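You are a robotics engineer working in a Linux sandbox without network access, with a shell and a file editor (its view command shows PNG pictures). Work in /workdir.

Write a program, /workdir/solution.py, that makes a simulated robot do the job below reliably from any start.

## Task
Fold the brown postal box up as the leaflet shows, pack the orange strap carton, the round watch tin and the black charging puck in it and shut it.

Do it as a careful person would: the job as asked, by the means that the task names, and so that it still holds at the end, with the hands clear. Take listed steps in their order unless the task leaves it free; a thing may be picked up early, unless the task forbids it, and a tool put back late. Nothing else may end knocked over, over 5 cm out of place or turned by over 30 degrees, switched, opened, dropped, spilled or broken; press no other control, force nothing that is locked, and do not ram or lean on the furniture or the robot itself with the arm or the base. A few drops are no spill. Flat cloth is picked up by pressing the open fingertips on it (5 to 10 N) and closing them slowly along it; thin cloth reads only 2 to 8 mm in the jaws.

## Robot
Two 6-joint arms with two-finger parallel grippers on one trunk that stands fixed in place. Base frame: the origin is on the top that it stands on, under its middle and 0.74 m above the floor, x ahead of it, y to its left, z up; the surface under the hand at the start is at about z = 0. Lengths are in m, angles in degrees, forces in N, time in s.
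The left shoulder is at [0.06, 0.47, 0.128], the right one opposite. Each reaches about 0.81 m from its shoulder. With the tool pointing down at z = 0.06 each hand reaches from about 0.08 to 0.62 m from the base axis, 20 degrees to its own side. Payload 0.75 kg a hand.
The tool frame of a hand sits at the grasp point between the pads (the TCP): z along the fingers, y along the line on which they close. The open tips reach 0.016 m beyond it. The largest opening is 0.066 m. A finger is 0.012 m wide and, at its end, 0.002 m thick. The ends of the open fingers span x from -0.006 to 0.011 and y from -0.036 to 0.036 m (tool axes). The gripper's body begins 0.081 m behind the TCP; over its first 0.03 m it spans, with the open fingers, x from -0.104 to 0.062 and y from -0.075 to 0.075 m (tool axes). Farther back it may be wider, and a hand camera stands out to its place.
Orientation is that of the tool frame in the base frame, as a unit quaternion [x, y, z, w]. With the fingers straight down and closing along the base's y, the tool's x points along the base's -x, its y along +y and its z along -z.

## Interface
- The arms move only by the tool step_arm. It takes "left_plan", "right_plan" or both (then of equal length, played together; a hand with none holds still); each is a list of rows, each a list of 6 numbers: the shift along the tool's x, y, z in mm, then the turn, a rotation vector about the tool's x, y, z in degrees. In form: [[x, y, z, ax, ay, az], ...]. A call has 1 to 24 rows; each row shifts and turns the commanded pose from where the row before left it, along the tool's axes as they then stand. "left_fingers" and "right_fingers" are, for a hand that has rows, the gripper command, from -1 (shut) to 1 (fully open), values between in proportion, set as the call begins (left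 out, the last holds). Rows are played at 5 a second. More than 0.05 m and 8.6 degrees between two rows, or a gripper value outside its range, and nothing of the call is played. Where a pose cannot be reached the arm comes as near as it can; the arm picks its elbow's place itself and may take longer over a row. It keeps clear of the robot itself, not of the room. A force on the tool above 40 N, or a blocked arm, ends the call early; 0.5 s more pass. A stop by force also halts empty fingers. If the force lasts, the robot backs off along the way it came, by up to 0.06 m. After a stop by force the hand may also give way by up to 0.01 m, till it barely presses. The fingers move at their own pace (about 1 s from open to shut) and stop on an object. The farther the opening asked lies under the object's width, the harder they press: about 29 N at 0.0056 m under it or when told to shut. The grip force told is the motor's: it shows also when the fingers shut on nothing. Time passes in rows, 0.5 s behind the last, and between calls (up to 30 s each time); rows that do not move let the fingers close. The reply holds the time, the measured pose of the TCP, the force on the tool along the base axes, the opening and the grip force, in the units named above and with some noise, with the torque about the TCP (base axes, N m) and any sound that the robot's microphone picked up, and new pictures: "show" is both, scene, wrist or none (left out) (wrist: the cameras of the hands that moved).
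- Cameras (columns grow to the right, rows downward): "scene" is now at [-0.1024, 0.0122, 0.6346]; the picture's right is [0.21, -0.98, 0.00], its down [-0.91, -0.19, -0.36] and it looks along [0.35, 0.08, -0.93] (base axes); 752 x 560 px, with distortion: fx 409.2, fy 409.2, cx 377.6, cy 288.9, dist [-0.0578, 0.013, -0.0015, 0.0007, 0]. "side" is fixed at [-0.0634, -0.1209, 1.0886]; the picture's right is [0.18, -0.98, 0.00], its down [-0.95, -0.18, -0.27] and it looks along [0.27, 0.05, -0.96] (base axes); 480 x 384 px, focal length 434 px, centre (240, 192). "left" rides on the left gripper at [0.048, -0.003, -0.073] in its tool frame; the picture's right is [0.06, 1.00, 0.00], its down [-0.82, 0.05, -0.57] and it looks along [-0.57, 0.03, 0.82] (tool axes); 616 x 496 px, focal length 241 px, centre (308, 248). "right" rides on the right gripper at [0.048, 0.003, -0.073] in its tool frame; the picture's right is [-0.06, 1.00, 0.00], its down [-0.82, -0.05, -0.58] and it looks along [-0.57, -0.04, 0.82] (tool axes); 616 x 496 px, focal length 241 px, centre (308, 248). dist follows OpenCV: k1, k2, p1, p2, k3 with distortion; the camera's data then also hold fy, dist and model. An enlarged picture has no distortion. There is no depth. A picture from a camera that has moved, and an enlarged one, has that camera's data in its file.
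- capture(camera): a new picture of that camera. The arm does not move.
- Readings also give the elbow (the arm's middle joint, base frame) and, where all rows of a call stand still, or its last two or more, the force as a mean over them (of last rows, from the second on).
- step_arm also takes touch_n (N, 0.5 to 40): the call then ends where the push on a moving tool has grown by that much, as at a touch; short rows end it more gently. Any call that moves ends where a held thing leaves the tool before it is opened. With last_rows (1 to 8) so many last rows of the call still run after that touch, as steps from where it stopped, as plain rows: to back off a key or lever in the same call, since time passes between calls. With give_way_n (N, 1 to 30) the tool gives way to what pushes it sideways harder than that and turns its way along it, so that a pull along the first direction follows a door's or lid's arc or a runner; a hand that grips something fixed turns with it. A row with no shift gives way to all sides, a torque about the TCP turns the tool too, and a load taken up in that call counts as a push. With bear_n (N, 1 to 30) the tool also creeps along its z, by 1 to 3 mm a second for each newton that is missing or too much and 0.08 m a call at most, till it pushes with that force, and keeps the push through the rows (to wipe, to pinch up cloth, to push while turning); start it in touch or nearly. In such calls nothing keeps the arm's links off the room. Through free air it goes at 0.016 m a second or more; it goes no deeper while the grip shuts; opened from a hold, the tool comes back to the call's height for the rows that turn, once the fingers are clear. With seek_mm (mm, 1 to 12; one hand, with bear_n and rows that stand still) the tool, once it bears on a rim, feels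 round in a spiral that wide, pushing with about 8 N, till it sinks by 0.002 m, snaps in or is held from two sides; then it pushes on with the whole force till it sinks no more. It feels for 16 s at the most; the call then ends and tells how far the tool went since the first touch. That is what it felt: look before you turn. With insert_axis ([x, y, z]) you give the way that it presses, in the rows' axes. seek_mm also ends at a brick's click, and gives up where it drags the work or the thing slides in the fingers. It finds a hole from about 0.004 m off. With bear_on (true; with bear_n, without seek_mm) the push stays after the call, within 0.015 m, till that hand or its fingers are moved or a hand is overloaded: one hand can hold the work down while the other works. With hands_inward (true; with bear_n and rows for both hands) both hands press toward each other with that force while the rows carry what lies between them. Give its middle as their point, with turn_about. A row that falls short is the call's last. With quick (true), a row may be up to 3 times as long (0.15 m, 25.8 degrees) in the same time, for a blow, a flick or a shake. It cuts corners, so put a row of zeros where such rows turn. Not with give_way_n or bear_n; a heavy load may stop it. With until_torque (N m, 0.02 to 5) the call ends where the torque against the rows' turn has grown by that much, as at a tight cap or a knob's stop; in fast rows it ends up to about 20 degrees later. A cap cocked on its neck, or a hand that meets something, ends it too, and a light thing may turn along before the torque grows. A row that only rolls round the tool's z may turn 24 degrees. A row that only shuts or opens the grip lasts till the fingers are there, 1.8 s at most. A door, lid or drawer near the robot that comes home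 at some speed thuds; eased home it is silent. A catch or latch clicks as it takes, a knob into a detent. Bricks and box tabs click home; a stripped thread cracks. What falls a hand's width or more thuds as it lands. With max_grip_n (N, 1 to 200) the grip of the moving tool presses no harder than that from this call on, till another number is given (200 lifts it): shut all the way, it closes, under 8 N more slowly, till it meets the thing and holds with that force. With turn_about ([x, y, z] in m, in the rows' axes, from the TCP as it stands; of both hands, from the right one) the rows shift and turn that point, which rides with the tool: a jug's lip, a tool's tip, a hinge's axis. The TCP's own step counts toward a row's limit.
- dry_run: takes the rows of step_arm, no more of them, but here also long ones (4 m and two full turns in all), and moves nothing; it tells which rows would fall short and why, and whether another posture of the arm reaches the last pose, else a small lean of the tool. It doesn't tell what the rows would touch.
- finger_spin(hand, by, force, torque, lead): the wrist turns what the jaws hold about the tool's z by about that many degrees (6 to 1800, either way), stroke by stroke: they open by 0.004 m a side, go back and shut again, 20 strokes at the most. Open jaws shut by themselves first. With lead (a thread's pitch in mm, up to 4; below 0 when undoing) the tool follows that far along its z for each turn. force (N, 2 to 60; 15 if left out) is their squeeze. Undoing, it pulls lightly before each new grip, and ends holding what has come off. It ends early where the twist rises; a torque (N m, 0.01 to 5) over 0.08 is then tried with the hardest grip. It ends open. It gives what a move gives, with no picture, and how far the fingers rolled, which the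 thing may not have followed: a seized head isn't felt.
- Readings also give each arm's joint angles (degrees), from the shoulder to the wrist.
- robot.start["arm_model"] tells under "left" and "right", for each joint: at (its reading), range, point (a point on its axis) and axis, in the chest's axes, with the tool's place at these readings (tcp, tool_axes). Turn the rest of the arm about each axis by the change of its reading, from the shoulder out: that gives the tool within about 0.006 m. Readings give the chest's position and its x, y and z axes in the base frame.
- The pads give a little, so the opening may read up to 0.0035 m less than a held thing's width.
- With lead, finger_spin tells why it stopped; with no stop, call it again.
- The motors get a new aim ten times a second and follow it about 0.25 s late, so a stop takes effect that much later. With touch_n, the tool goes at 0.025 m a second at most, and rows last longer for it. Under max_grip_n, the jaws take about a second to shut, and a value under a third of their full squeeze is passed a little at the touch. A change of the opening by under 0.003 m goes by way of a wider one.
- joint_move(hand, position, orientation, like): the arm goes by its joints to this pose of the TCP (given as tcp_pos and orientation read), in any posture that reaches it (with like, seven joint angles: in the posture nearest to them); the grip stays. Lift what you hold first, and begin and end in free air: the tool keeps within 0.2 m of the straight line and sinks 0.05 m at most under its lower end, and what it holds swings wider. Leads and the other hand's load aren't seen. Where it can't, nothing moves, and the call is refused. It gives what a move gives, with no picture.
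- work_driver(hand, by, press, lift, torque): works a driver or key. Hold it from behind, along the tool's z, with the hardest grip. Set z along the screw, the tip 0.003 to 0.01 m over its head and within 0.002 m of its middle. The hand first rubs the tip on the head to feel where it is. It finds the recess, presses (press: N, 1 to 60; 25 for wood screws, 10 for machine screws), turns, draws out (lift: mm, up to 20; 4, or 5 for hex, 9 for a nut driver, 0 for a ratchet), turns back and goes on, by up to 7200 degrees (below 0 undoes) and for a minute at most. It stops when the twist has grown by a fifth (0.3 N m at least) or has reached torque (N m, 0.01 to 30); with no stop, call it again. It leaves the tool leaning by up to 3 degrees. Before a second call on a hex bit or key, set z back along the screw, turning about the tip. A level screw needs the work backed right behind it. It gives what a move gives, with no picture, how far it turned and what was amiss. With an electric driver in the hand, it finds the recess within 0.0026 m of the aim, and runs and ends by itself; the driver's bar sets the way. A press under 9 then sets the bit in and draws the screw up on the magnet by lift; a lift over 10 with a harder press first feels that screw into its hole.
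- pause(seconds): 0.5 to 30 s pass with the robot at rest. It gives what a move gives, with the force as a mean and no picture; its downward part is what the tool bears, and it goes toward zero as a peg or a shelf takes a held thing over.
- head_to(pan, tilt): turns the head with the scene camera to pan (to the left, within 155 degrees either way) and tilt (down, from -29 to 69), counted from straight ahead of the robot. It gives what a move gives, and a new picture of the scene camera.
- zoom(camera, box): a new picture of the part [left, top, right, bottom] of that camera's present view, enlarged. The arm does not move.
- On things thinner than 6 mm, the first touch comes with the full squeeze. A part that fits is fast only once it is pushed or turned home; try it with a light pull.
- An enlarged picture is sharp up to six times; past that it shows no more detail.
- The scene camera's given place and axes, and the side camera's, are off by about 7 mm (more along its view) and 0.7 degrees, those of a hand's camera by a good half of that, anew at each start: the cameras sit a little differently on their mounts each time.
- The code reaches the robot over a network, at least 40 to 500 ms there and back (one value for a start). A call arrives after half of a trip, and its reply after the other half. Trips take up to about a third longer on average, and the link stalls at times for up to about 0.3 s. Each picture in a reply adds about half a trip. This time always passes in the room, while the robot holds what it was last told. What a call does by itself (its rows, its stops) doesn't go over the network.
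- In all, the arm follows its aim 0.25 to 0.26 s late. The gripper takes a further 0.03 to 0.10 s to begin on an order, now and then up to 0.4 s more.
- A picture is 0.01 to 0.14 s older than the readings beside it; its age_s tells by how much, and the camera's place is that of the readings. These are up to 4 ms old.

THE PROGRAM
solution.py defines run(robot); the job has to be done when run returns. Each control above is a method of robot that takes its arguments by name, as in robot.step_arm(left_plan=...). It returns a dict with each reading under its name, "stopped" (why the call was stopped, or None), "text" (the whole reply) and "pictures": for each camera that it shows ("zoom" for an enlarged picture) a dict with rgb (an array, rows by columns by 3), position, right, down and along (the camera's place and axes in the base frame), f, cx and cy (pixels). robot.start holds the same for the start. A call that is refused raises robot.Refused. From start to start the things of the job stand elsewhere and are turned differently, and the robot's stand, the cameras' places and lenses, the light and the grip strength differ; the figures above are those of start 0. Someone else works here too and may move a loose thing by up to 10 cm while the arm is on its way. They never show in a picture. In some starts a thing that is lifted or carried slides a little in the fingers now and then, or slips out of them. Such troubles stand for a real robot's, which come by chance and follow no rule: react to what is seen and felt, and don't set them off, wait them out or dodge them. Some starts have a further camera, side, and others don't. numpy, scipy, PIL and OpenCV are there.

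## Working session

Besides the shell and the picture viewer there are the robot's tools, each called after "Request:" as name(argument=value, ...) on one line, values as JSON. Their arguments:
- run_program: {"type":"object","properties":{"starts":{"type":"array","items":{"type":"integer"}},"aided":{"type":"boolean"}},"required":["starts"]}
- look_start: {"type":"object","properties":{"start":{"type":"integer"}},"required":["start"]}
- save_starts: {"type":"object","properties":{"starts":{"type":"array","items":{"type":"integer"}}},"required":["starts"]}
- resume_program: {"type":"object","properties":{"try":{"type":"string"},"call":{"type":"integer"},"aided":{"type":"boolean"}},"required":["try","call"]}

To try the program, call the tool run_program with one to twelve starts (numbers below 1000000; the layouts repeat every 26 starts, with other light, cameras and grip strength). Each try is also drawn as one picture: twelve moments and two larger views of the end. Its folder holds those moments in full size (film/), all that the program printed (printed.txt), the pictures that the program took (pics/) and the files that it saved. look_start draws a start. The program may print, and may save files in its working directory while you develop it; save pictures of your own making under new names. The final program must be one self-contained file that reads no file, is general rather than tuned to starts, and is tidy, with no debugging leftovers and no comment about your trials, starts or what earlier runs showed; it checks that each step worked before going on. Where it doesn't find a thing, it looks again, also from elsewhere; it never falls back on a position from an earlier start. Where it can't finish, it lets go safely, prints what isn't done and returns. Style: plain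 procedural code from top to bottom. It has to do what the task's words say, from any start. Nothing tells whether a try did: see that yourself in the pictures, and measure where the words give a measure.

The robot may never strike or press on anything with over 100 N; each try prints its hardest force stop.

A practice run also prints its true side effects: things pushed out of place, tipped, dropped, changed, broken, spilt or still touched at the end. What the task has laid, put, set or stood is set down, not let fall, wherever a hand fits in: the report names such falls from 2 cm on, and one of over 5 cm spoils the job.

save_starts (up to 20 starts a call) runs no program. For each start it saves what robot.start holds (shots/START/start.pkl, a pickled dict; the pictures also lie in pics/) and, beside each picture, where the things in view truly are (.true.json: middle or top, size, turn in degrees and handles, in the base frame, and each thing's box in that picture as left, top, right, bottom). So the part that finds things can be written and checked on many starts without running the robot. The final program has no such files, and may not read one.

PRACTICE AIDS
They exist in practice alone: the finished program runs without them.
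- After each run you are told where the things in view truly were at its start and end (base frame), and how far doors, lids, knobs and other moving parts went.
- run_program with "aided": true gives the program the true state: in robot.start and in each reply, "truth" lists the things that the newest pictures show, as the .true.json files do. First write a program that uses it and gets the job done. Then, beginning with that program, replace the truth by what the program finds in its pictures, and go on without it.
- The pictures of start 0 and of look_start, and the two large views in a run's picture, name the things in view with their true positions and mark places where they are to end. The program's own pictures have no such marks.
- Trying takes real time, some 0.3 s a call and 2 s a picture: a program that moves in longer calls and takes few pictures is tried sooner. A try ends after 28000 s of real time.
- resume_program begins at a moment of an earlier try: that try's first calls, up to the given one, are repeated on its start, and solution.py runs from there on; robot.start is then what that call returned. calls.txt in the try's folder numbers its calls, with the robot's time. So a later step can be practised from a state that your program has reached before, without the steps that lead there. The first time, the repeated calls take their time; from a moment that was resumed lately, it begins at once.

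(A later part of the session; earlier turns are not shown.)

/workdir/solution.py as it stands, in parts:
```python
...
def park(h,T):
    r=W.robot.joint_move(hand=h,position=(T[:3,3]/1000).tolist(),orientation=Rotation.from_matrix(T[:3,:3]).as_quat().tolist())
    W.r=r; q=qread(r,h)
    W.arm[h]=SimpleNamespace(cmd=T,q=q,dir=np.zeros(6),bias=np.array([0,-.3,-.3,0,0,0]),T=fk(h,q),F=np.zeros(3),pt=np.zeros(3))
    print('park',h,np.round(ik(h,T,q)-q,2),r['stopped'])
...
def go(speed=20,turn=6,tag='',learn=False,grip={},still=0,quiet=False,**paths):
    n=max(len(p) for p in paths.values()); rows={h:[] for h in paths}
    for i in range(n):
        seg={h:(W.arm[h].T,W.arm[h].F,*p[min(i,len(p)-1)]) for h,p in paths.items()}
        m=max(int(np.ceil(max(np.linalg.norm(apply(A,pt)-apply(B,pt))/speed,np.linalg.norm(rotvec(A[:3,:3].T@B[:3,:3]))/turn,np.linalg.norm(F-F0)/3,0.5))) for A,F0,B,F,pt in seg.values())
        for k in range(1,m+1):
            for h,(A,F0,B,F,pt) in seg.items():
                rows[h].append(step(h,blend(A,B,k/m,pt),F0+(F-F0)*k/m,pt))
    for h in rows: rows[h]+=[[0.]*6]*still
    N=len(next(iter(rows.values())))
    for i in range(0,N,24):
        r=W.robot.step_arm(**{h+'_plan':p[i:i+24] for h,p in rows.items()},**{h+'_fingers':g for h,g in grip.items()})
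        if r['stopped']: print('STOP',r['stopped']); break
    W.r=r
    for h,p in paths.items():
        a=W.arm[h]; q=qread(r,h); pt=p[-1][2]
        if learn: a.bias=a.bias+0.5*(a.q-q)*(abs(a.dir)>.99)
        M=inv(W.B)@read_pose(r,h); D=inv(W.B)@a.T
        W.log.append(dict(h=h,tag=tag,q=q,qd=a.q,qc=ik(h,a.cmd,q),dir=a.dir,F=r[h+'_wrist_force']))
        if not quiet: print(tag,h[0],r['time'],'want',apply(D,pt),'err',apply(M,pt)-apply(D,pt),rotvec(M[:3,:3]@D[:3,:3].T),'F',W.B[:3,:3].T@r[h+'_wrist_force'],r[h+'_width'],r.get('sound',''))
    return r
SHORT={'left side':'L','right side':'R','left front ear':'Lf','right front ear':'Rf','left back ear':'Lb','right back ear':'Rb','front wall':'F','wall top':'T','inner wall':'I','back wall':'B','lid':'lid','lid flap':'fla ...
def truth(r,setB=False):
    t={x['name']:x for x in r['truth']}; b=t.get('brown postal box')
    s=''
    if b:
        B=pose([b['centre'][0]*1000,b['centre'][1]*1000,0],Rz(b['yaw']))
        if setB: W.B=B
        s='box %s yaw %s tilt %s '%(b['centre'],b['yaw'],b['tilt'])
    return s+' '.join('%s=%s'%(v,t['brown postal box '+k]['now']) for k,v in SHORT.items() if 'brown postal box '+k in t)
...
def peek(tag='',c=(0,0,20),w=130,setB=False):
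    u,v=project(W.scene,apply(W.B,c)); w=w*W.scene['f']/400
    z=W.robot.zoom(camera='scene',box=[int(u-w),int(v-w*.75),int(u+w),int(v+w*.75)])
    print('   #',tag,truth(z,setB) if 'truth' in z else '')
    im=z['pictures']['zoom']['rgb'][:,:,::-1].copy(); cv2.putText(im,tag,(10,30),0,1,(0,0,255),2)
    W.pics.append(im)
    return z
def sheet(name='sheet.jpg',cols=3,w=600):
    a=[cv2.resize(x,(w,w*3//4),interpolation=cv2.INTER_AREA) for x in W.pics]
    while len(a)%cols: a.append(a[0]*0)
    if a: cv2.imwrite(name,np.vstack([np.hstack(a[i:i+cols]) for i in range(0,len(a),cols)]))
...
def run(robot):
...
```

View /workdir/v/a.png

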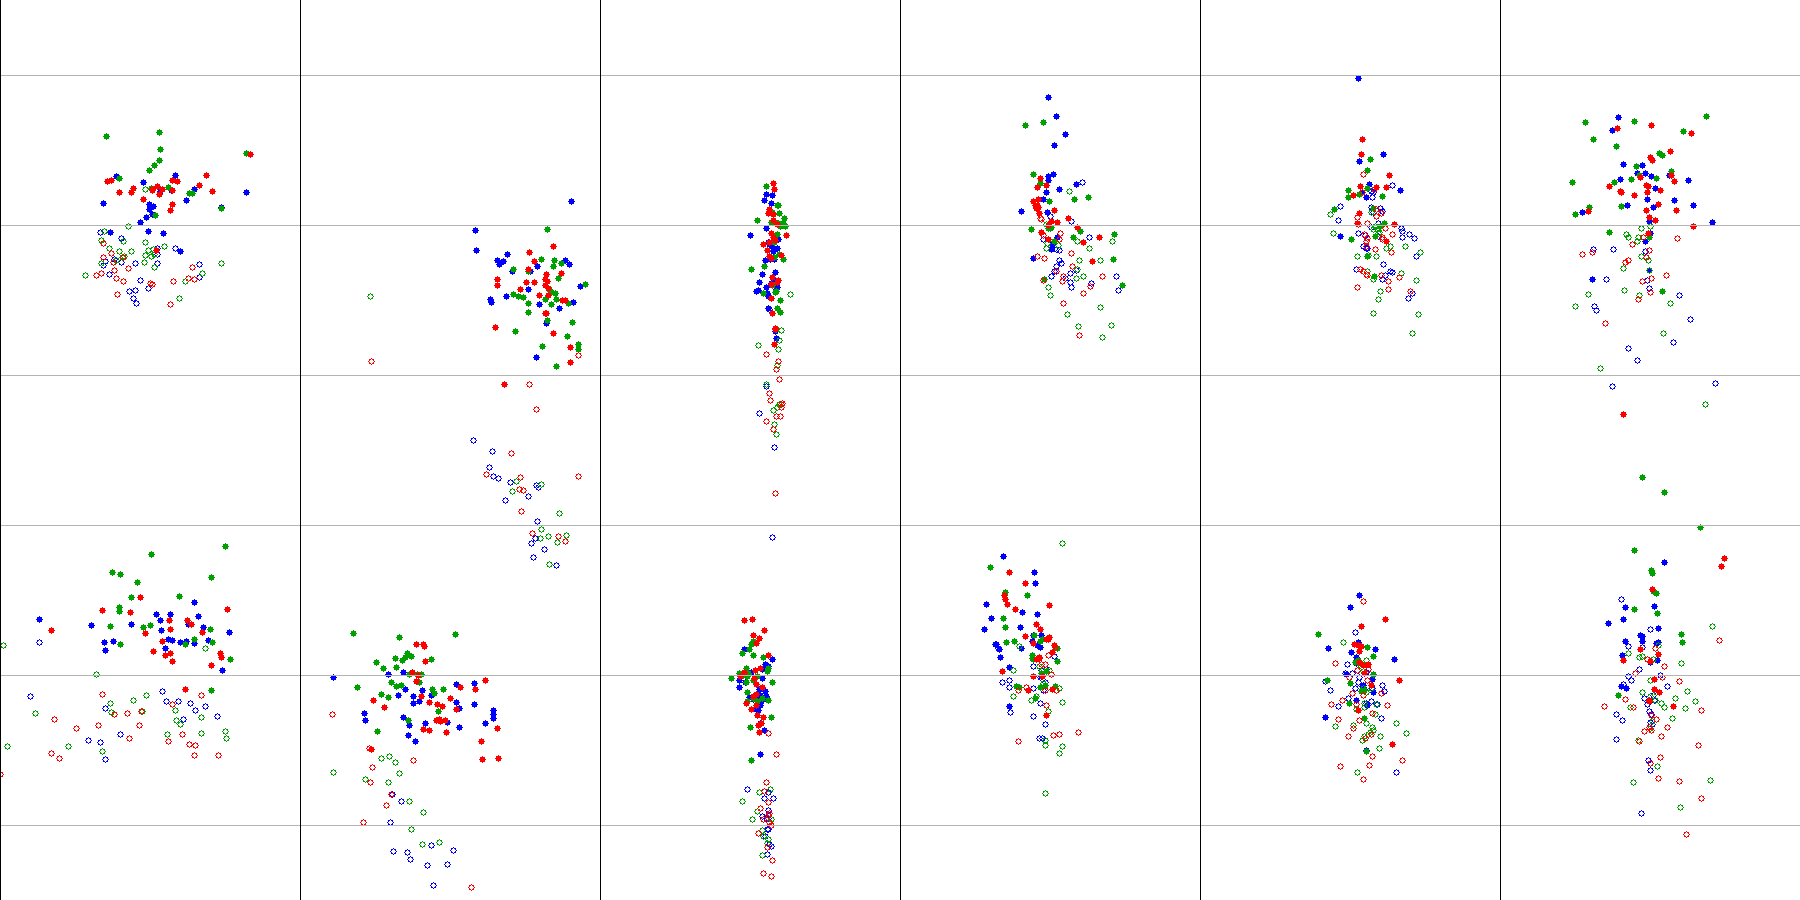

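```bash
cd /workdir; mkdir -p src; cat > src/10_core.py <<'EOF'
"""Fold a postal box with two arms, pack three goods in it and shut it.

Lengths are in mm and angles in degrees. The box frame has its origin under the middle of the
floor panel, X across the box, Y from the double front wall to the lid's hinge, and Z up.
"""
from types import SimpleNamespace

import cv2
import numpy as np
from scipy.ndimage import gaussian_filter, map_coordinates
from scipy.optimize import least_squares
from scipy.spatial.transform import Rotation

HANDS = ('left', 'right')
X, Y, Z = np.eye(3)
W = SimpleNamespace()  # the robot, its last reply, and what is known of the arms and the box


class Failed(Exception):
    """A step of the job could not be done."""


# ---------------------------------------------------------------- geometry

def unit(v):
    return np.asarray(v, float) / np.linalg.norm(v)


def cos_sin(angle):
    return np.cos(np.radians(angle)), np.sin(np.radians(angle))


def Rx(angle):
    c, s = cos_sin(angle)
    return np.array([[1, 0, 0], [0, c, -s], [0, s, c]])


def Ry(angle):
    c, s = cos_sin(angle)
    return np.array([[c, 0, s], [0, 1, 0], [-s, 0, c]])


def Rz(angle):
    c, s = cos_sin(angle)
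    return np.array([[c, -s, 0], [s, c, 0], [0, 0, 1]])


def rotvec(R):
    return np.degrees(Rotation.from_matrix(R).as_rotvec())


def turn(vector):
    return cv2.Rodrigues(np.radians(np.asarray(vector, float)))[0]


def pose(p, R=np.eye(3)):
    T = np.eye(4)
    T[:3, :3], T[:3, 3] = R, p
    return T


def inv(T):
    return pose(-T[:3, :3].T @ T[:3, 3], T[:3, :3].T)


def apply(T, p):
    return np.asarray(p, float) @ T[:3, :3].T + T[:3, 3]


def twist(x):
    return pose(x[:3], turn(x[3:6]))


def flat_pose(x, y, yaw):
    return pose([x, y, 0], Rz(yaw))


def yaw_of(T):
    return np.degrees(np.arctan2(T[1, 0], T[0, 0]))


def wrap(angle):
    return (angle + 180) % 360 - 180


# ---------------------------------------------------------------- the arms' model

UPPER_ARM, ELBOW_OFFSET, FOREARM, HAND = 300, 59.55, 300, 199.7
STIFFNESS = np.array([100, 330, 280, 40, 90, 20.])   # N m per radian
SAG = np.array([0, .16, .17, .5, .4, 0])             # degrees per N m of weight
FRICTION = np.array([.28, .1, .44, .18, .14, .3])    # degrees that a moving joint trails by
LOAD_FRICTION = np.array([0, .095, 0, 0, 0, 0])      # more of that per N m of weight
TIP = np.array([3.5, 0, 16])                         # middle of the fingers' ends, tool frame
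OPEN = 66


def chain(hand, q):
    """The tool's pose, and a point on each joint's axis and its direction."""
    shoulder = W.shoulder[hand]
    R1 = Rz(q[0])
    R2 = R1 @ Ry(q[1])
    R3 = R2 @ Ry(q[2])
    R4 = R3 @ Rz(q[3])
    R5 = R4 @ Ry(q[4])
    R6 = R5 @ Rz(q[5])
    elbow = shoulder + R2 @ [ELBOW_OFFSET, 0, UPPER_ARM]
    wrist = elbow + R3[:, 2] * FOREARM
    points = np.array([shoulder, shoulder, elbow, wrist, wrist, wrist])
    axes = np.array([R1[:, 2], R1[:, 1], R1[:, 1], R3[:, 2], R4[:, 1], R5[:, 2]])
    return pose(wrist + R6[:, 2] * HAND, R6), points, axes


def forward(hand, q):
    return chain(hand, q)[0]


def inverse(hand, T, near):
    """The joint angles for a pose of the tool, in the posture nearest to the given angles."""
    w = T[:3, 3] - T[:3, 2] * HAND - W.shoulder[hand]
    upper, bend = np.hypot(UPPER_ARM, ELBOW_OFFSET), np.arctan2(ELBOW_OFFSET, UPPER_ARM)
    elbow = np.arccos(np.clip((w @ w - upper ** 2 - FOREARM ** 2) / (2 * upper * FOREARM), -1, 1))
    lift = np.arctan2(np.hypot(*w[:2]), w[2]) - np.arctan2(FOREARM * np.sin(elbow), upper + FOREARM * np.cos(elbow))
    arm = np.degrees([np.arctan2(w[1], w[0]), lift - bend, elbow + bend])
    M = (Rz(arm[0]) @ Ry(arm[1] + arm[2])).T @ T[:3, :3]
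    options = [np.r_[arm, np.degrees([np.arctan2(s * M[1, 2], s * M[0, 2]), s * np.arccos(np.clip(M[2, 2], -1, 1)),
                                      np.arctan2(s * M[2, 1], -s * M[2, 0])])] for s in (1, -1)]
    return min(options, key=lambda q: abs(q - near).sum())


def weight_torques(T, points, axes):
    masses = [(1, points[1] + .7 * (points[2] - points[1]), .79), (2, points[2] + .35 * (points[3] - points[2]), .32),
              (3, points[2] + .84 * (points[3] - points[2]), .41), (4, apply(T, [0, 0, -153]), .12),
              (5, apply(T, [-12, 0, -95]), .6)]
    torques = np.zeros(6)
    for joint, centre, mass in masses:
        torques[:joint + 1] -= np.cross(axes[:joint + 1], centre - points[:joint + 1])[:, 2] * 9.81 * mass / 1000
    return torques


def read_pose(reply, hand):
    return pose(np.array(reply[hand + '_tcp_pos']) * 1000, Rotation.from_quat(reply[hand + '_orientation']).as_matrix())


def read_joints(reply, hand):
    a, s = reply[hand + '_joint angles'], -1 if hand == 'left' else 1
    return inverse(hand, read_pose(reply, hand), np.array([s * a[0], a[1], a[3], s * a[4], a[5], s * a[6]]))


def true_pose(hand):
    """Where the tool is in the base frame, with the calibrated joint offsets."""
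    return forward(hand, read_joints(W.reply, hand) + W.arm[hand].offset)


def opening(hand):
    return W.reply[hand + '_width'] * 1000


# ---------------------------------------------------------------- moving

def aim(azimuth, tilt, roll=0):
    """Fingers down, then tilted toward the azimuth; with no roll the hand's camera hangs underneath."""
    return Rz(azimuth) @ Ry(180 - tilt) @ Rz(roll)


def at(p, R, point=TIP, force=(0, 0, 0), frame=None):
    """A waypoint: the tool's point at p, pushing with the force; all in the box frame or the given one."""
    frame = W.box if frame is None else frame
    point = np.array(point, float)
    return SimpleNamespace(T=frame @ pose(np.array(p, float) - R @ point, R), point=point,
                           force=frame[:3, :3] @ np.array(force, float))


def shifted(hand, shift):
    """The hand's present waypoint, shifted along the base's axes and without its push."""
    goal = W.arm[hand].goal
    return SimpleNamespace(T=pose(goal.T[:3, 3] + shift, goal.T[:3, :3]), point=goal.point, force=np.zeros(3))


def between(a, b, t):
    R = a.T[:3, :3] @ turn(t * rotvec(a.T[:3, :3].T @ b.T[:3, :3]))
    p = apply(a.T, b.point) * (1 - t) + apply(b.T, b.point) * t
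    return SimpleNamespace(T=pose(p - R @ b.point, R), point=b.point, force=a.force * (1 - t) + b.force * t)


def next_row(hand, goal):
    """The row that takes the tool to the goal: the command leads by the joints' sag, friction and spring."""
    arm = W.arm[hand]
    q = inverse(hand, goal.T, arm.q + arm.offset) - arm.offset
    arm.way = np.clip(arm.way + (q - arm.q) / .1, -1, 1)
    arm.q, arm.goal = q, goal
    T, points, axes = chain(hand, q)
    weight = weight_torques(T, points, axes)
    push = np.cross(axes, apply(T, goal.point) - points) @ goal.force / 1000
    lead = arm.bias - SAG * weight + (FRICTION + LOAD_FRICTION * abs(weight)) * arm.way + np.degrees(push / STIFFNESS)
    command = forward(hand, q + lead)
    change = inv(arm.command) @ command
    arm.command = command
    row = np.r_[change[:3, 3], rotvec(change[:3, :3])]
    parts = int(max(np.linalg.norm(row[:3]) / 48, np.linalg.norm(row[3:]) / 8.4)) + 1
    return row, parts


def split_row(row, parts):
    step = turn(row[3:] / parts)
    return [[float(v) for v in np.r_[np.linalg.matrix_power(step.T, k) @ row[:3], row[3:]] / parts] for k in range(parts)]


def go(paths, speed=20, spin=6, grip=None, wait=0):
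    """Take each hand through its waypoints, all together, at most speed mm and spin degrees a row."""
    rows = {hand: [] for hand in paths}
    for i in range(max(map(len, paths.values()))):
        legs = {hand: (W.arm[hand].goal, path[min(i, len(path) - 1)]) for hand, path in paths.items()}
        count = int(np.ceil(max(max(np.linalg.norm(apply(a.T, b.point) - apply(b.T, b.point)) / speed,
                                    np.linalg.norm(rotvec(a.T[:3, :3].T @ b.T[:3, :3])) / spin,
                                    np.linalg.norm(a.force - b.force) / 3, 1) for a, b in legs.values())))
        for k in range(1, count + 1):
            steps = {hand: next_row(hand, between(a, b, k / count)) for hand, (a, b) in legs.items()}
            parts = max(parts for _, parts in steps.values())
            for hand, (row, _) in steps.items():
                rows[hand] += split_row(row, parts)
    play({hand: plan + [[0.] * 6] * wait for hand, plan in rows.items()}, grip)


def play(rows, grip=None):
    fingers = {hand + '_fingers': float(2 * width / OPEN - 1) for hand, width in (grip or {}).items()}
    for i in range(0, max(map(len, rows.values())), 24):
        W.reply = W.robot.step_arm(**{hand + '_plan': plan[i:i + 24] for hand, plan in rows.items()}, **fingers)
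        if W.reply['stopped']:
            raise Failed('the arm was stopped: ' + W.reply['stopped'])


def set_grip(hand, width):
    rows = 1 + int(abs(width - opening(hand)) / 15)
    play({hand: [[0.] * 6] * rows}, {hand: width})


def miss(hand):
    """How far the tool's point is from its waypoint, along the box's axes."""
    goal = W.arm[hand].goal
    return W.box[:3, :3].T @ (apply(true_pose(hand), goal.point) - apply(goal.T, goal.point))


def learn(*hands):
    """After a move through free air: take part of what each joint is short by into its lead."""
    for hand in hands:
        arm = W.arm[hand]
        arm.bias = np.clip(arm.bias + .5 * (arm.q - read_joints(W.reply, hand)) * (abs(arm.way) > .99), -.6, .6)


def take_up(hand, command):
    """Begin anew from a known command."""
    arm = W.arm[hand]
    arm.command, arm.q, arm.way = command, read_joints(W.reply, hand), np.zeros(6)
    arm.goal = SimpleNamespace(T=true_pose(hand), point=TIP, force=np.zeros(3))


def resync(hand, T):
    """A short move by the joints in free air, after which the commanded pose is known exactly."""
    W.reply = W.robot.joint_move(hand=hand, position=(T[:3, 3] / 1000).tolist(),
                                 orientation=Rotation.from_matrix(T[:3, :3]).as_quat().tolist())
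    take_up(hand, T)


def home(hand):
    side = 1 if hand == 'left' else -1
    return at([230, 400 * side, 230], aim(-45 * side, 0), frame=np.eye(4))


def wake(robot):
    """Read the arms' data, and take both hands up and out of the head camera's way."""
    W.robot, W.reply, W.arm, W.shoulder = robot, robot.start, {}, {}
    for hand in HANDS:
        W.shoulder[hand] = (np.array(robot.start['arm_model'][hand]['point'][1]) + robot.start['chest position']) * 1000
        W.arm[hand] = SimpleNamespace(offset=np.zeros(6), bias=np.zeros(6), mount=None)
        take_up(hand, read_pose(robot.start, hand))
    back = {hand: min(0, 230 - W.arm[hand].goal.T[0, 3]) for hand in HANDS}
    go({hand: [shifted(hand, [back[hand], 0, 20]), home(hand)] for hand in HANDS}, speed=30)
    for hand in HANDS:
        resync(hand, home(hand).T)

EOF
cat > src/20_calib.py <<'EOF'

# ---------------------------------------------------------------- cameras

def camera_pose(picture):
    u, _, v = np.linalg.svd(np.stack([picture['right'], picture['down'], picture['along']], 1))
    return pose(np.array(picture['position']) * 1000, u @ v)


def pixels(picture, points):
    """Pixels of points that are given in the camera's frame."""
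    depth = np.maximum(points[..., 2], 1)
    x, y = points[..., 0] / depth, points[..., 1] / depth
    if picture.get('dist') is not None:
        k1, k2, p1, p2, k3 = picture['dist']
        r = np.minimum(x * x + y * y, 3)
        gain = 1 + r * (k1 + r * (k2 + r * k3))
        x, y = x * gain + 2 * p1 * x * y + p2 * (r + 2 * x * x), y * gain + p1 * (r + 2 * y * y) + 2 * p2 * x * y
    return np.stack([picture['cx'] + picture['f'] * x, picture['cy'] + picture['f'] * y], -1)


def sample(image, uv):
    return map_coordinates(image, [uv[..., 1], uv[..., 0]], order=1, mode='nearest')


def in_view(picture, points, margin=5):
    uv, (height, width) = pixels(picture, points), picture['rgb'].shape[:2]
    return (points[..., 2] > 25) & (uv.min(-1) > margin) & (uv[..., 0] < width - margin) & (uv[..., 1] < height - margin)


def edge_normals(picture, T, points, along, outward):
    """Pixels of points on edges, and there the edges' outward normals in the picture."""
    uv = pixels(picture, apply(T, points))
    tangent = pixels(picture, apply(T, points + along * .5)) - uv
    normal = tangent[:, ::-1] * [1, -1] / (np.linalg.norm(tangent, axis=1)[:, None] + 1e-9)
    return uv, normal * np.sign((normal * (pixels(picture, apply(T, points + outward * .5)) - uv)).sum(1))[:, None]


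def strongest(steps, slope, allowed, least):
    """For each row of slopes the place of its best peak, and whether there is one."""
    score = slope * allowed * np.exp(-.5 * (steps / steps[-1] / 1.2) ** 2)
    i, k = np.arange(len(score)), np.clip(score.argmax(1), 1, len(steps) - 2)
    before, peak, after = slope[i, k - 1], slope[i, k], slope[i, k + 1]
    place = steps[k] + .25 * (before - after) / np.minimum(before - 2 * peak + after, -1e-6)
    return place, (score[i, k] > least) & (peak >= before) & (peak >= after)


def top_view(picture, camera, xs, ys, height):
    """The picture laid onto the level plane at that height; rows run along x, columns along y."""
    grid = np.stack([*np.meshgrid(xs, ys, indexing='ij'), np.full((len(xs), len(ys)), height)], -1)
    uv = pixels(picture, apply(inv(camera), grid)).astype(np.float32)
    return cv2.remap(picture['rgb'], uv[..., 0], uv[..., 1], cv2.INTER_LINEAR).astype(np.float32)


# ---------------------------------------------------------------- the flat blank, and calibration on it

HALF_OUTLINE = [
    [(0, -172.3), (30.2, -172.3), (31.7, -175.3), (64, -175.3), (65.5, -172.3), (80.6, -172.3), (84, -126.5), (84, -119.7)],
    [(89.7, -127.9), (122.6, -127.9), (132.6, -108.2), (132.6, -68.3)], [(134.3, -68.3), (134.3, 68.3)],
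    [(132.5, 68.3), (132.5, 104.4), (122.5, 124), (89.7, 124)],
    [(88, 128.3), (93, 131.5), (100, 138), (108, 147.5), (115, 158), (121.6, 170.2), (121.6, 230.1), (82, 244.6),
     (82, 252.6), (77, 252.6), (65.1, 291.6), (0, 291.6)]]
SLOT = [(29.3, -67.1), (29.3, -62.4), (66, -62.4), (66, -67.1), (29.3, -67.1)]
FINGER_EDGES = [(8.7, 16), (-1.6, 16), (-6.7, -14)]  # x, z round the end of a finger's inner face
THICK = 3


def points_along(line, gap):
    """Points on a polyline, away from its corners, and its direction at each."""
    points, along = [], []
    for a, b in zip(np.array(line, float), np.array(line[1:], float)):
        length = np.linalg.norm(b - a)
        count = int(max(1, (length - 3) // gap)) if length >= 7 else 0
        points += [a + (b - a) / length * (1.5 + (k + .5) / count * (length - 3)) for k in range(count)]
        along += [(b - a) / length] * count
    return np.array(points), np.array(along)


def fit_blank(picture, T, reaches):
    """The flat blank's pose in the camera's frame, from the guess T; and the edge points that agree with it."""
    points, along = map(np.vstack, zip(*[points_along(line, 4) for line in HALF_OUTLINE + [SLOT]]))
    points = np.c_[np.vstack([points, points * [-1, 1]]), np.full(2 * len(points), THICK)]
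    along = np.c_[np.vstack([along, along * [1, -1]]), np.zeros(len(points))]
    rgb = picture['rgb'].astype(float)
    warmth, light = gaussian_filter(rgb[..., 0] - rgb[..., 2], .6), rgb.mean(2)
    for reach in reaches:
        uv, normal = edge_normals(picture, T, points, along, np.cross(along, Z))
        seen = in_view(picture, apply(T, points))
        if seen.sum() < 30:
            return T, 0, 0
        steps = np.arange(-reach - 5, reach + 5.1, .5)
        lines = uv[:, None] + normal[:, None] * steps[:, None]
        warm, bright = sample(warmth, lines), sample(light, lines)
        card = max(np.percentile(warm[seen], 80), 1)
        on_card = warm[:, 4:-16] > .6 * card
        no_finger = bright[:, 20:] > .4 * np.percentile(bright[seen], 70)
        place, found = strongest(steps[10:-10], warm[:, 8:-12] - warm[:, 12:-8], on_card & no_finger, .2 * card)
        found &= seen
        hits = (uv + normal * place[:, None])[found]

        def misfit(x):
            across = ((pixels(picture, apply(twist(x) @ T, points[found])) - hits) * normal[found]).sum(1)
            return np.r_[across, x[:3] * .004 * reach, x[3:] * .01 * reach]
        fit = least_squares(misfit, np.zeros(6), loss='cauchy', f_scale=max(.4, reach / 6))
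        T = twist(fit.x) @ T
    return T, int((abs(fit.fun[:-6]) < .7).sum()), int(found.sum())


def find_blank(picture):
    """The flat blank's pose in the base frame as the head camera shows it, or None."""
    cell, camera = 4, camera_pose(picture)
    xs, ys = np.arange(-250, 700, cell), np.arange(-560, 560, cell)
    view = top_view(picture, camera, xs, ys, THICK)
    warmth = np.clip((view[..., 0] - view[..., 2]) / (view.sum(2) + 40), 0, .2)
    half = np.vstack(HALF_OUTLINE)
    outline = np.c_[np.vstack([half, half[::-1] * [-1, 1]]), np.zeros(2 * len(half))]
    best = (-np.inf, None)
    for yaw in range(0, 360, 3):
        shape = np.zeros((161, 161), np.uint8)
        cv2.fillPoly(shape, [np.round((outline @ Rz(yaw).T)[:, 1::-1] / cell + 80).astype(np.int32)], 1)
        rim = cv2.dilate(shape, np.ones((9, 9))) - shape
        score = cv2.matchTemplate(warmth, (shape / shape.sum() - rim / rim.sum()).astype(np.float32), cv2.TM_CCORR)
        i, j = np.unravel_index(score.argmax(), score.shape)
        best = max(best, (score[i, j], flat_pose(xs[i + 80], ys[j + 80], yaw)), key=lambda b: b[0])
    seen, agree, _ = fit_blank(picture, inv(camera) @ best[1], (10, 6, 3, 3))
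    if agree < 150:
        return None
    middle = camera @ seen
    ray = apply(middle, [0, 0, THICK]) - camera[:3, 3]
    x, y, _ = camera[:3, 3] + ray * (THICK - camera[2, 3]) / ray[2]
    return flat_pose(x, y, yaw_of(middle))


def fit_mount(pictures, mount):
    """Where a hand's camera sits on its tool, from the open fingers' edges in its pictures."""
    line, along = points_along(FINGER_EDGES, 1.5)
    points = np.array([[x, s * OPEN / 2, z] for s in (-1, 1) for x, z in line])
    along = np.array([[x, 0, z] for s in (-1, 1) for x, z in along])
    inward = np.array([[0, -s, 0] for s in (-1, 1) for _ in line])
    picture, light = pictures[0], gaussian_filter(np.mean([p['rgb'].mean(2) for p in pictures], 0), .6)
    shift = np.zeros(6)
    for reach in (30, 15, 8, 4, 3):
        uv, normal = edge_normals(picture, inv(mount @ twist(shift)), points, along, inward)
        steps = np.arange(-reach - 5, reach + 5.1, .5)
        bright = sample(light, uv[:, None] + normal[:, None] * steps[:, None])
        dark = bright[:, 4:-16] < .5 * np.percentile(bright, 90)
        place, found = strongest(steps[10:-10], bright[:, 12:-8] - bright[:, 8:-12], dark, 12)
        hits = (uv + normal * place[:, None])[found]

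        def misfit(x):
            across = ((pixels(picture, apply(inv(mount @ twist(x)), points[found])) - hits) * normal[found]).sum(1)
            return np.r_[across, x[:3] * .02, x[3:] * 1.5]
        shift = least_squares(misfit, shift, loss='soft_l1', f_scale=.4).x
    return mount @ twist(shift)


def fit_arms(views, box):
    """The joints' offsets, the cameras' turn about the fingertips and the blank's pose that explain the views."""
    def mount(hand, x):
        return pose(TIP) @ twist(np.r_[x[6:9], x[9:12]]) @ pose(-TIP) @ W.arm[hand].mount

    def misfit(x):
        errors, own = [], {hand: x[3 + 12 * i:15 + 12 * i] for i, hand in enumerate(HANDS)}
        for hand, q, seen in views:
            by_joints = forward(hand, q + own[hand][:6])
            by_camera = box @ flat_pose(*x[:3]) @ inv(seen) @ inv(mount(hand, own[hand]))
            errors.append(np.r_[apply(by_joints, TIP) - apply(by_camera, TIP),
                                4 * rotvec(by_joints[:3, :3] @ by_camera[:3, :3].T)])
        prior = [1, 1, 1, .3, .3, .3, 3, 3, 3, 2, 2, 2]
        return np.r_[np.ravel(errors), x[:3] * [.1, .1, 1], x[3:] * np.tile(prior, 2)]
    fit = least_squares(misfit, np.zeros(27), loss='soft_l1', f_scale=1)
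    for i, hand in enumerate(HANDS):
        own = fit.x[3 + 12 * i:15 + 12 * i]
        W.arm[hand].offset, W.arm[hand].mount = own[:6], mount(hand, own)
        W.arm[hand].goal.T = forward(hand, W.arm[hand].q + own[:6])
    return box @ flat_pose(*fit.x[:3]), np.sqrt(np.mean(fit.fun[:-27] ** 2))


def look_for_blank():
    """Find the flat blank with the head camera, turning the head if need be; leaves the head looking ahead."""
    for pan in (0, 0, 25, -25):
        W.reply = W.robot.head_to(pan=pan, tilt=68)
        box = find_blank(W.reply['pictures']['scene'])
        if box is not None:
            if pan:
                W.reply = W.robot.head_to(pan=0, tilt=68)
            return box
    raise Failed('the flat box was not found')


def calibrate():
    """Both hands look at the flat blank from several poses; that fixes the arms' and the cameras' errors."""
    looks = [(190, 120, 150, 60, 10, 0), (150, 110, 100, 100, 25, 45), (200, 100, 80, 75, 40, 0),
             (210, 120, 100, 60, 25, -45), (170, 130, 120, 110, 5, -30), (180, 90, 70, 85, 20, 10)]
    for _ in range(3):
        W.box = look_for_blank()
        middle = apply(W.box, [0, 40, 0])[1]
        views, pictures = [], {hand: [] for hand in HANDS}
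        for x, y, z, azimuth, tilt, roll in looks:
            go({hand: [at([x, middle + s * y, z], aim(-s * azimuth, tilt, s * roll), frame=np.eye(4))]
                for hand, s in zip(HANDS, (1, -1))}, speed=30, spin=7, grip={hand: OPEN for hand in HANDS}, wait=1)
            learn(*HANDS)
            for hand in HANDS:
                picture = W.robot.capture(camera=hand)['pictures'][hand]
                pictures[hand].append(picture)
                W.arm[hand].mount = inv(read_pose(W.reply, hand)) @ camera_pose(picture)
                guess = inv(true_pose(hand) @ W.arm[hand].mount) @ W.box
                seen, agree, found = fit_blank(picture, guess, (40, 30, 20, 12, 6, 3, 3))
                if agree > max(70, .8 * found):
                    views.append((hand, read_joints(W.reply, hand), seen))
        go({hand: [shifted(hand, [0, 0, 50]), home(hand)] for hand in HANDS}, speed=35, spin=7)
        for hand in HANDS:
            W.arm[hand].mount = fit_mount(pictures[hand], W.arm[hand].mount)
        picture = W.robot.capture(camera='scene')['pictures']['scene']
        seen, agree, _ = fit_blank(picture, inv(camera_pose(picture)) @ W.box, (6, 3, 3))
        moved = np.linalg.norm((camera_pose(picture) @ seen)[:2, 3] - W.box[:2, 3])
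        if min(sum(view[0] == hand for view in views) for hand in HANDS) < 4 or agree < 150 or moved > 5:
            continue
        W.box, error = fit_arms(views, W.box)
        if error < 1.2:
            W.scene, W.head = picture, W.box @ inv(seen)
            return
    raise Failed('the arms could not be calibrated on the flat box')

EOF
cat > dev/hooks.py <<'EOF'

# ======== dev hooks
import pickle, time, base64, zlib, traceback
np.set_printoptions(precision=1, suppress=True, linewidth=190)
DEV=SimpleNamespace(n=0,pics=[],log=[],shots=[])
class Proxy:
    def __init__(s,r): s._r=r
    def __getattr__(s,k):
        v=getattr(s._r,k)
        if k in ('start','Refused'): return v
        def f(**kw):
            DEV.n+=1; r=v(**kw)
            if 'text' in r and any(w in r['text'] for w in ('click','thud','crack','sound')): print('   SOUND',[l for l in r['text'].split('\n') if any(w in l for w in ('click','thud','crack','sound'))])
            return r
        return f
SHORT={'left side':'L','right side':'R','left front ear':'Lf','right front ear':'Rf','left back ear':'Lb','right back ear':'Rb','front wall':'F','wall top':'T','inner wall':'I','back wall':'B','lid':'lid','lid flap':'flap','left lid wing':'Lw','right lid wing':'Rw'}
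def truth(r,setB=False):
    if 'truth' not in r: return ''
    t={x['name']:x for x in r['truth']}; b=t.get('brown postal box'); s=''
    if b:
        B=flat_pose(b['centre'][0]*1000,b['centre'][1]*1000,b['yaw']); D=inv(W.box)@B
        if setB: W.box=B
        s='dbox %.0f,%.0f,%.0f%s '%(D[0,3],D[1,3],yaw_of(D),' TILT %s z%s'%(b['tilt'],b['centre'][2]) if b['tilt'] else '')
    return s+' '.join('%s=%.0f'%(v,t['brown postal box '+k]['now']) for k,v in SHORT.items() if 'brown postal box '+k in t and abs(t['brown postal box '+k]['now'])>.9)
def keep(im,tag):
    im=im[:,:,::-1].copy(); cv2.putText(im,tag,(10,30),0,1,(0,0,255),2); DEV.pics.append(im)
def peek(tag='',c=(0,0,20),w=110,setB=False,show=True):
    u,v=pixels(W.scene,apply(inv(W.head)@W.box,c)); w=w*W.scene['f']/400
    z=W.robot.zoom(camera='scene',box=[int(u-w),int(v-w*.75),int(u+w),int(v+w*.75)])
    print('   #',tag,truth(z,setB))
    DEV.shots.append(dict(tag=tag,p=z['pictures']['zoom'],cam=W.head,truth=z.get('truth'),box=W.box,reply={k:v for k,v in W.reply.items() if k!='pictures'},tools={h:true_pose(h) for h in HANDS}))
    if show: keep(z['pictures']['zoom']['rgb'],tag)
    return z
def hpeek(h,tag='',box=None):
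    z=W.robot.zoom(camera=h,box=box) if box else W.robot.capture(camera=h)
    p=z['pictures']['zoom' if box else h]; print('   #',tag,truth(z)); keep(p['rgb'],tag)
    DEV.shots.append(dict(tag=tag,p=p,cam=true_pose(h)@W.arm[h].mount,truth=z.get('truth'),box=W.box,tools={h:true_pose(h) for h in HANDS},reply={k:v for k,v in W.reply.items() if k!='pictures'}))
def tell(h,tag=''):
    g=W.arm[h].goal; T=true_pose(h)
    print(tag,h[0],W.reply['time'],'want',apply(inv(W.box)@g.T,g.point),'miss',miss(h),W.box[:3,:3].T@rotvec(T[:3,:3]@g.T[:3,:3].T),'F',W.box[:3,:3].T@W.reply[h+'_wrist_force'],'w %.1f'%opening(h))
def sheet(name='sheet.jpg',cols=3,w=520):
    a=[cv2.resize(x,(w,w*3//4),interpolation=cv2.INTER_AREA) for x in DEV.pics]
    while len(a)%cols: a.append(a[0]*0)
    if a: cv2.imwrite(name,np.vstack([np.hstack(a[i:i+cols]) for i in range(0,len(a),cols)]))
def mark(name):
    W.reply=W.robot.pause(seconds=.5)
    d={k:v for k,v in vars(W).items() if k not in ('robot','reply')}
    if 'scene' in d: d['scene']=dict(d['scene'],rgb=np.zeros_like(d['scene']['rgb']))
    pickle.dump((DEV.n,d),open(f'state_{name}.pkl','wb')); print('== mark',name,'call',DEV.n,'t',W.reply['time'])
def dev_run(robot,main):
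    try:
        robot=Proxy(robot)
        if STATE:
            DEV.n,d=pickle.loads(zlib.decompress(base64.b64decode(STATE))); vars(W).update(d); W.robot=robot; W.reply=robot.start
        main(robot)
    except Exception: print(traceback.format_exc()[-900:])
    finally:
        sheet(); pickle.dump(DEV.shots,open('shots.pkl','wb'))
        print('.\n'*0)
EOF
cat > build.py <<'EOF'
"""build.py exp.py [state.pkl]  -> solution.py (dev);  build.py final -> clean"""
import sys,glob,base64,zlib,pickle
src=''.join(open(f).read() for f in sorted(glob.glob('src/*.py')))
if sys.argv[1]=='final': out=src.rstrip()+'\n'
else:
    st=''
    if len(sys.argv)>2:
        raw=open(sys.argv[2],'rb').read(); st=base64.b64encode(zlib.compress(raw)).decode(); print('resume call',pickle.loads(raw)[0])
    out=src+open('dev/hooks.py').read()+f'\nSTATE={st!r}\n'+open(sys.argv[1]).read()+'\ndef run(robot): dev_run(robot,main)\n'
compile(out,'s','exec'); open('solution.py','w').write(out)
EOF
cat > dev/load.py <<'EOF'
import glob,sys,pickle
for f in sorted(glob.glob('/workdir/src/*.py')): exec(compile(open(f).read(),f,'exec'))
exec(open('/workdir/dev/hooks.py').read())
W.shoulder={'left':np.array([60,470,128.]),'right':np.array([60,-470,128.])}
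EOF
cat > dev/t.py <<'EOF'
exec(open('dev/load.py').read())
import json,time
for i in range(26):
    s=pickle.load(open(f'shots/{i}/start.pkl','rb')); b=json.load(open(f'shots/{i}/pics/000_scene.true.json'))['things'][0]
    t=time.time(); B=find_blank(s['pictures']['scene']); t=time.time()-t
    o=[]
    for h in HANDS:
        p=s['pictures'][h]; M=inv(read_pose(s,h))@camera_pose(p); M2=fit_mount([p],M); o.append(M2[:3,3]-M[:3,3])
    print(i,None if B is None else (B[:2,3]-np.array(b['centre'][:2])*1000,round(wrap(yaw_of(B)-b['yaw']),1)),round(t,1),*o)
EOF
python3 dev/t.py
cat > exp.py <<'EOF'
def main(robot):
    wake(robot)
    global fit_arms
    f=fit_arms
    def fit_arms(v,b):
        r=f(v,b); print('views',len(v),'err',r[1]); return r
    calibrate()
    for h in HANDS: print(h,W.arm[h].offset.round(2).tolist(),W.arm[h].mount[:3,3],W.arm[h].bias.round(2).tolist())
    print(W.box[:2,3],yaw_of(W.box))
    mark('cal')
EOF
python3 build.py exp.py
```

```text
0 (array([-18.,   5.]), np.float64(-0.0)) 0.3 [-1.2  4.4  7.2] [ 0.  -2.6 -0.2]
1 (array([-2.4,  7.3]), np.float64(0.1)) 0.2 [-1.9  1.1 -1.8] [-1.6  0.8  0.2]
2 (array([-14.2,   3.2]), np.float64(-0.1)) 0.3 [0.1 1.4 4.2] [-6.7 -3.7  6. ]
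3 (array([ 0.4, -9. ]), np.float64(-0.2)) 0.2 [-6.5 -2.2  4.2] [-0.8 -2.1 -1.8]
4 (array([-0.6,  8.5]), np.float64(0.5)) 0.2 [0.1 0.7 2.3] [ 5.1  0.6 -7.1]
5 (array([-8.4, -4.5]), np.float64(-0.7)) 0.3 [ 0.9  2.4 -0.1] [-0.2  4.7 -5.3]
6 (array([5.3, 3.4]), np.float64(0.4)) 0.3 [-2.3 -0.6 -0.2] [-0.2  2.2 -0.5]
7 (array([0.7, 1.9]), np.float64(0.5)) 0.3 [-0.9 -2.  -0.4] [ 2.5 -2.3 -7.7]
8 (array([-6.3, -2.2]), np.float64(-0.1)) 0.3 [-0.3  4.7 -1.4] [ 3.4  0.1 -5.9]
9 (array([-2.8, 12.7]), np.float64(0.3)) 0.3 [-1.3  1.4  8.5] [-3.   0.8 -7.4]
10 (array([-5.5,  1.7]), np.float64(0.5)) 0.3 [-3.3 -0.9  4.2] [-0.1 -0.8 -3.2]
11 (array([-3.3, -2.3]), np.float64(-0.5)) 0.3 [ 4.4 -0.8 -5.7] [-5.1 -1.4  2. ]
12 (array([-6.9, -2.4]), np.float64(-0.5)) 0.3 [-1.1  1.3 -1.6] [ 2.6 -2.5 -2.7]
13 (array([-9.2, -2.5]), np.float64(-0.5)) 0.3 [-0.9  0.7  3.4] [ 0.6  2.4 -4.3]
14 (array([ 2.8, -7.2]), np.float64(-0.8)) 0.3 [ 3.5  2.6 -3.1] [-6.4  1.1  5.2]
15 (array([ 7.1, -0.6]), np.float64(-0.0)) 0.3 [-2.8  0.5  4.5] [-3.1 -3.1  0.7]
16 (array([ 0.6, 13. ]), np.float64(0.2)) 0.3 [ 0.8 -2.9  0.1] [ 1.4 -1.  -0.5]
17 (array([-6.6, -1.3]), np.float64(-0.0)) 0.3 [ 0.  -0.5 -3.3] [  8.2  -2.6 -21.2]
18 (array([-8.3, 11. ]), np.float64(-0.1)) 0.3 [ -2.    2.4 -10.4] [-0.2 -0.7 -6. ]
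19 (array([-3.3,  3.7]), np.float64(-0.5)) 0.3 [-0.  -0.   1.6] [ 1.6  3.4 -6.9]
20 (array([ 7., -1.]), np.float64(-0.7)) 0.3 [ 0.5 -0.2 -5.1] [-4.7  1.   4.9]
21 (array([-11.7,   2.6]), np.float64(0.6)) 0.3 [ 5.9 -0.2 -8.1] [ 0.2  0.2 -2.9]
22 (array([14.3, -4.1]), np.float64(-0.5)) 0.3 [ 5.7  2.3 -8.5] [ 1.5 -0.8 -4.8]
23 (array([ 5.3, -2.6]), np.float64(0.2)) 0.3 [ 3.9 -1.1 -0.1] [ 2.9 -2.  -7.7]
24 (array([-4.8,  5.5]), np.float64(0.1)) 0.3 [ 3.2  1.8 -4.5] [ 5.3  5.5 -5.8]
25 (array([ 7.3, -3.1]), np.float64(0.1)) 0.3 [-1.1 -0.7 -1.8] [-2.5  1.6  4.4]
```

Request:
run_program(starts=[0], aided=true)

```text
start 0: the program ran to its end; ended at 79 s after 66 calls; force stops 0; side effects: none; picture: runs/008_start0/film.png
truly, at the start (base frame, m): brown postal box middle [0.195, -0.045, 0.002], turned 164.0 degrees; orange strap carton middle [0.11, 0.253, 0.013], turned 111.0 degrees; brown postal box inside top [0.195, -0.047, 0.003], turned 164.0 degrees; round watch tin middle [0.038, 0.229, 0.014], turned 108.0 degrees; black charging puck middle [0.179, 0.275, 0.013], turned 108.0 degrees; brown postal box left lid wing middle [0.239, -0.254, 0.002], turned to 0.0 degrees (shut 90.0, open 0.0); goods tray middle [0.11, 0.253, 0.006], turned 108.0 degrees; brown postal box lid flap middle [0.12, -0.307, 0.002], turned to 0.0 degrees (shut 90.0, open 0.0); brown postal box left back ear middle [0.275, -0.167, 0.002], turned to 0.0 degrees (shut 90.0, open 0.0); brown postal box inner wall middle [0.236, 0.099, 0.002], turned to 0.0 degrees (shut 90.0, open 0.0); brown postal box lid middle [0.144, -0.224, 0.002], turned to 0.0 degrees (shut 90.0, open 0.0); brown postal box wall top middle [0.229, 0.073, 0.002], turned to -0.0 degrees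 (shut 90.0, open 0.0); brown postal box front wall middle [0.221, 0.047, 0.002], turned to -0.0 degrees (shut 90.0, open 0.0); brown postal box left front ear middle [0.328, 0.018, 0.002], turned to -0.0 degrees (shut 90.0, open 0.0); brown postal box right front ear middle [0.116, 0.079, 0.002], turned to -0.0 degrees (shut 90.0, open 0.0); postal box leaflet middle [0.464, -0.016, 0.133], turned -83.0 degrees
truly, at the end (base frame, m): brown postal box middle [0.195, -0.045, 0.002], turned 164.0 degrees; orange strap carton middle [0.11, 0.253, 0.013], turned 111.0 degrees; brown postal box inside top [0.195, -0.047, 0.003], turned 164.0 degrees; round watch tin middle [0.038, 0.229, 0.014], turned 108.0 degrees; black charging puck middle [0.179, 0.275, 0.013], turned 108.0 degrees; brown postal box left lid wing middle [0.239, -0.254, 0.002], turned to 0.0 degrees (shut 90.0, open 0.0); brown postal box lid flap middle [0.12, -0.307, 0.002], turned to 0.0 degrees (shut 90.0, open 0.0); brown postal box lid middle [0.144, -0.224, 0.002], turned to 0.0 degrees (shut 90.0, open 0.0); goods tray middle [0.11, 0.253, 0.006], turned 108.0 degrees; brown postal box left back ear middle [0.275, -0.167, 0.002], turned to 0.0 degrees (shut 90.0, open 0.0); brown postal box back wall middle [0.169, -0.137, 0.002], turned to -0.0 degrees (shut 90.0, open 0.0); brown postal box right lid wing middle [0.047, -0.199, 0.002], turned to 0.0 degrees (shut 90.0, open 0.0); brown postal box inner wall middle [0.236, 0.099, 0.002], turned to 0.0 degrees (shut 90.0, open 0.0); brown postal box left side middle [0.301, -0.075, 0.002], turned to 0.0 degrees (shut 90.0, open 0.0); brown postal box wall top middle [0.229, 0.073, 0.002], turned to -0.0 degrees (shut 90.0, open 0.0); brown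 postal box right back ear middle [0.063, -0.106, 0.002], turned to 0.0 degrees (shut 90.0, open 0.0)
truly, parts that move: brown postal box left lid wing turns from 90 (shut) to 0 (open) degrees: 0 at the start, 0 to 0 on the way, 0 at the end; brown postal box lid flap turns from 90 (shut) to 0 (open) degrees: 0 at the start, 0 to 0 on the way, 0 at the end; brown postal box left back ear turns from 90 (shut) to 0 (open) degrees: 0 at the start, 0 to 0 on the way, 0 at the end; brown postal box inner wall turns from 90 (shut) to 0 (open) degrees: 0 at the start, 0 to 0 on the way, 0 at the end; brown postal box lid turns from 90 (shut) to 0 (open) degrees: 0 at the start, 0 to 0 on the way, 0 at the end; brown postal box wall top turns from 90 (shut) to 0 (open) degrees: -0 at the start, -0 to -0 on the way, -0 at the end; brown postal box front wall turns from 90 (shut) to 0 (open) degrees: -0 at the start, -0 to -0 on the way, -0 at the end; brown postal box left front ear turns from 90 (shut) to 0 (open) degrees: -0 at the start, -0 to -0 on the way, -0 at the end
Traceback (most recent call last):
  File "solution.py", line 558, in dev_run
    main(robot)
    ~~~~^^^^^^^
  File "solution.py", line 571, in main
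    calibrate()
    ~~~~~~~~~^^
  File "solution.py", line 502, in calibrate
    raise Failed('the arms could not be calibrated on the flat box')
<run_path>.Failed: the arms could not be calibrated on the flat box
```

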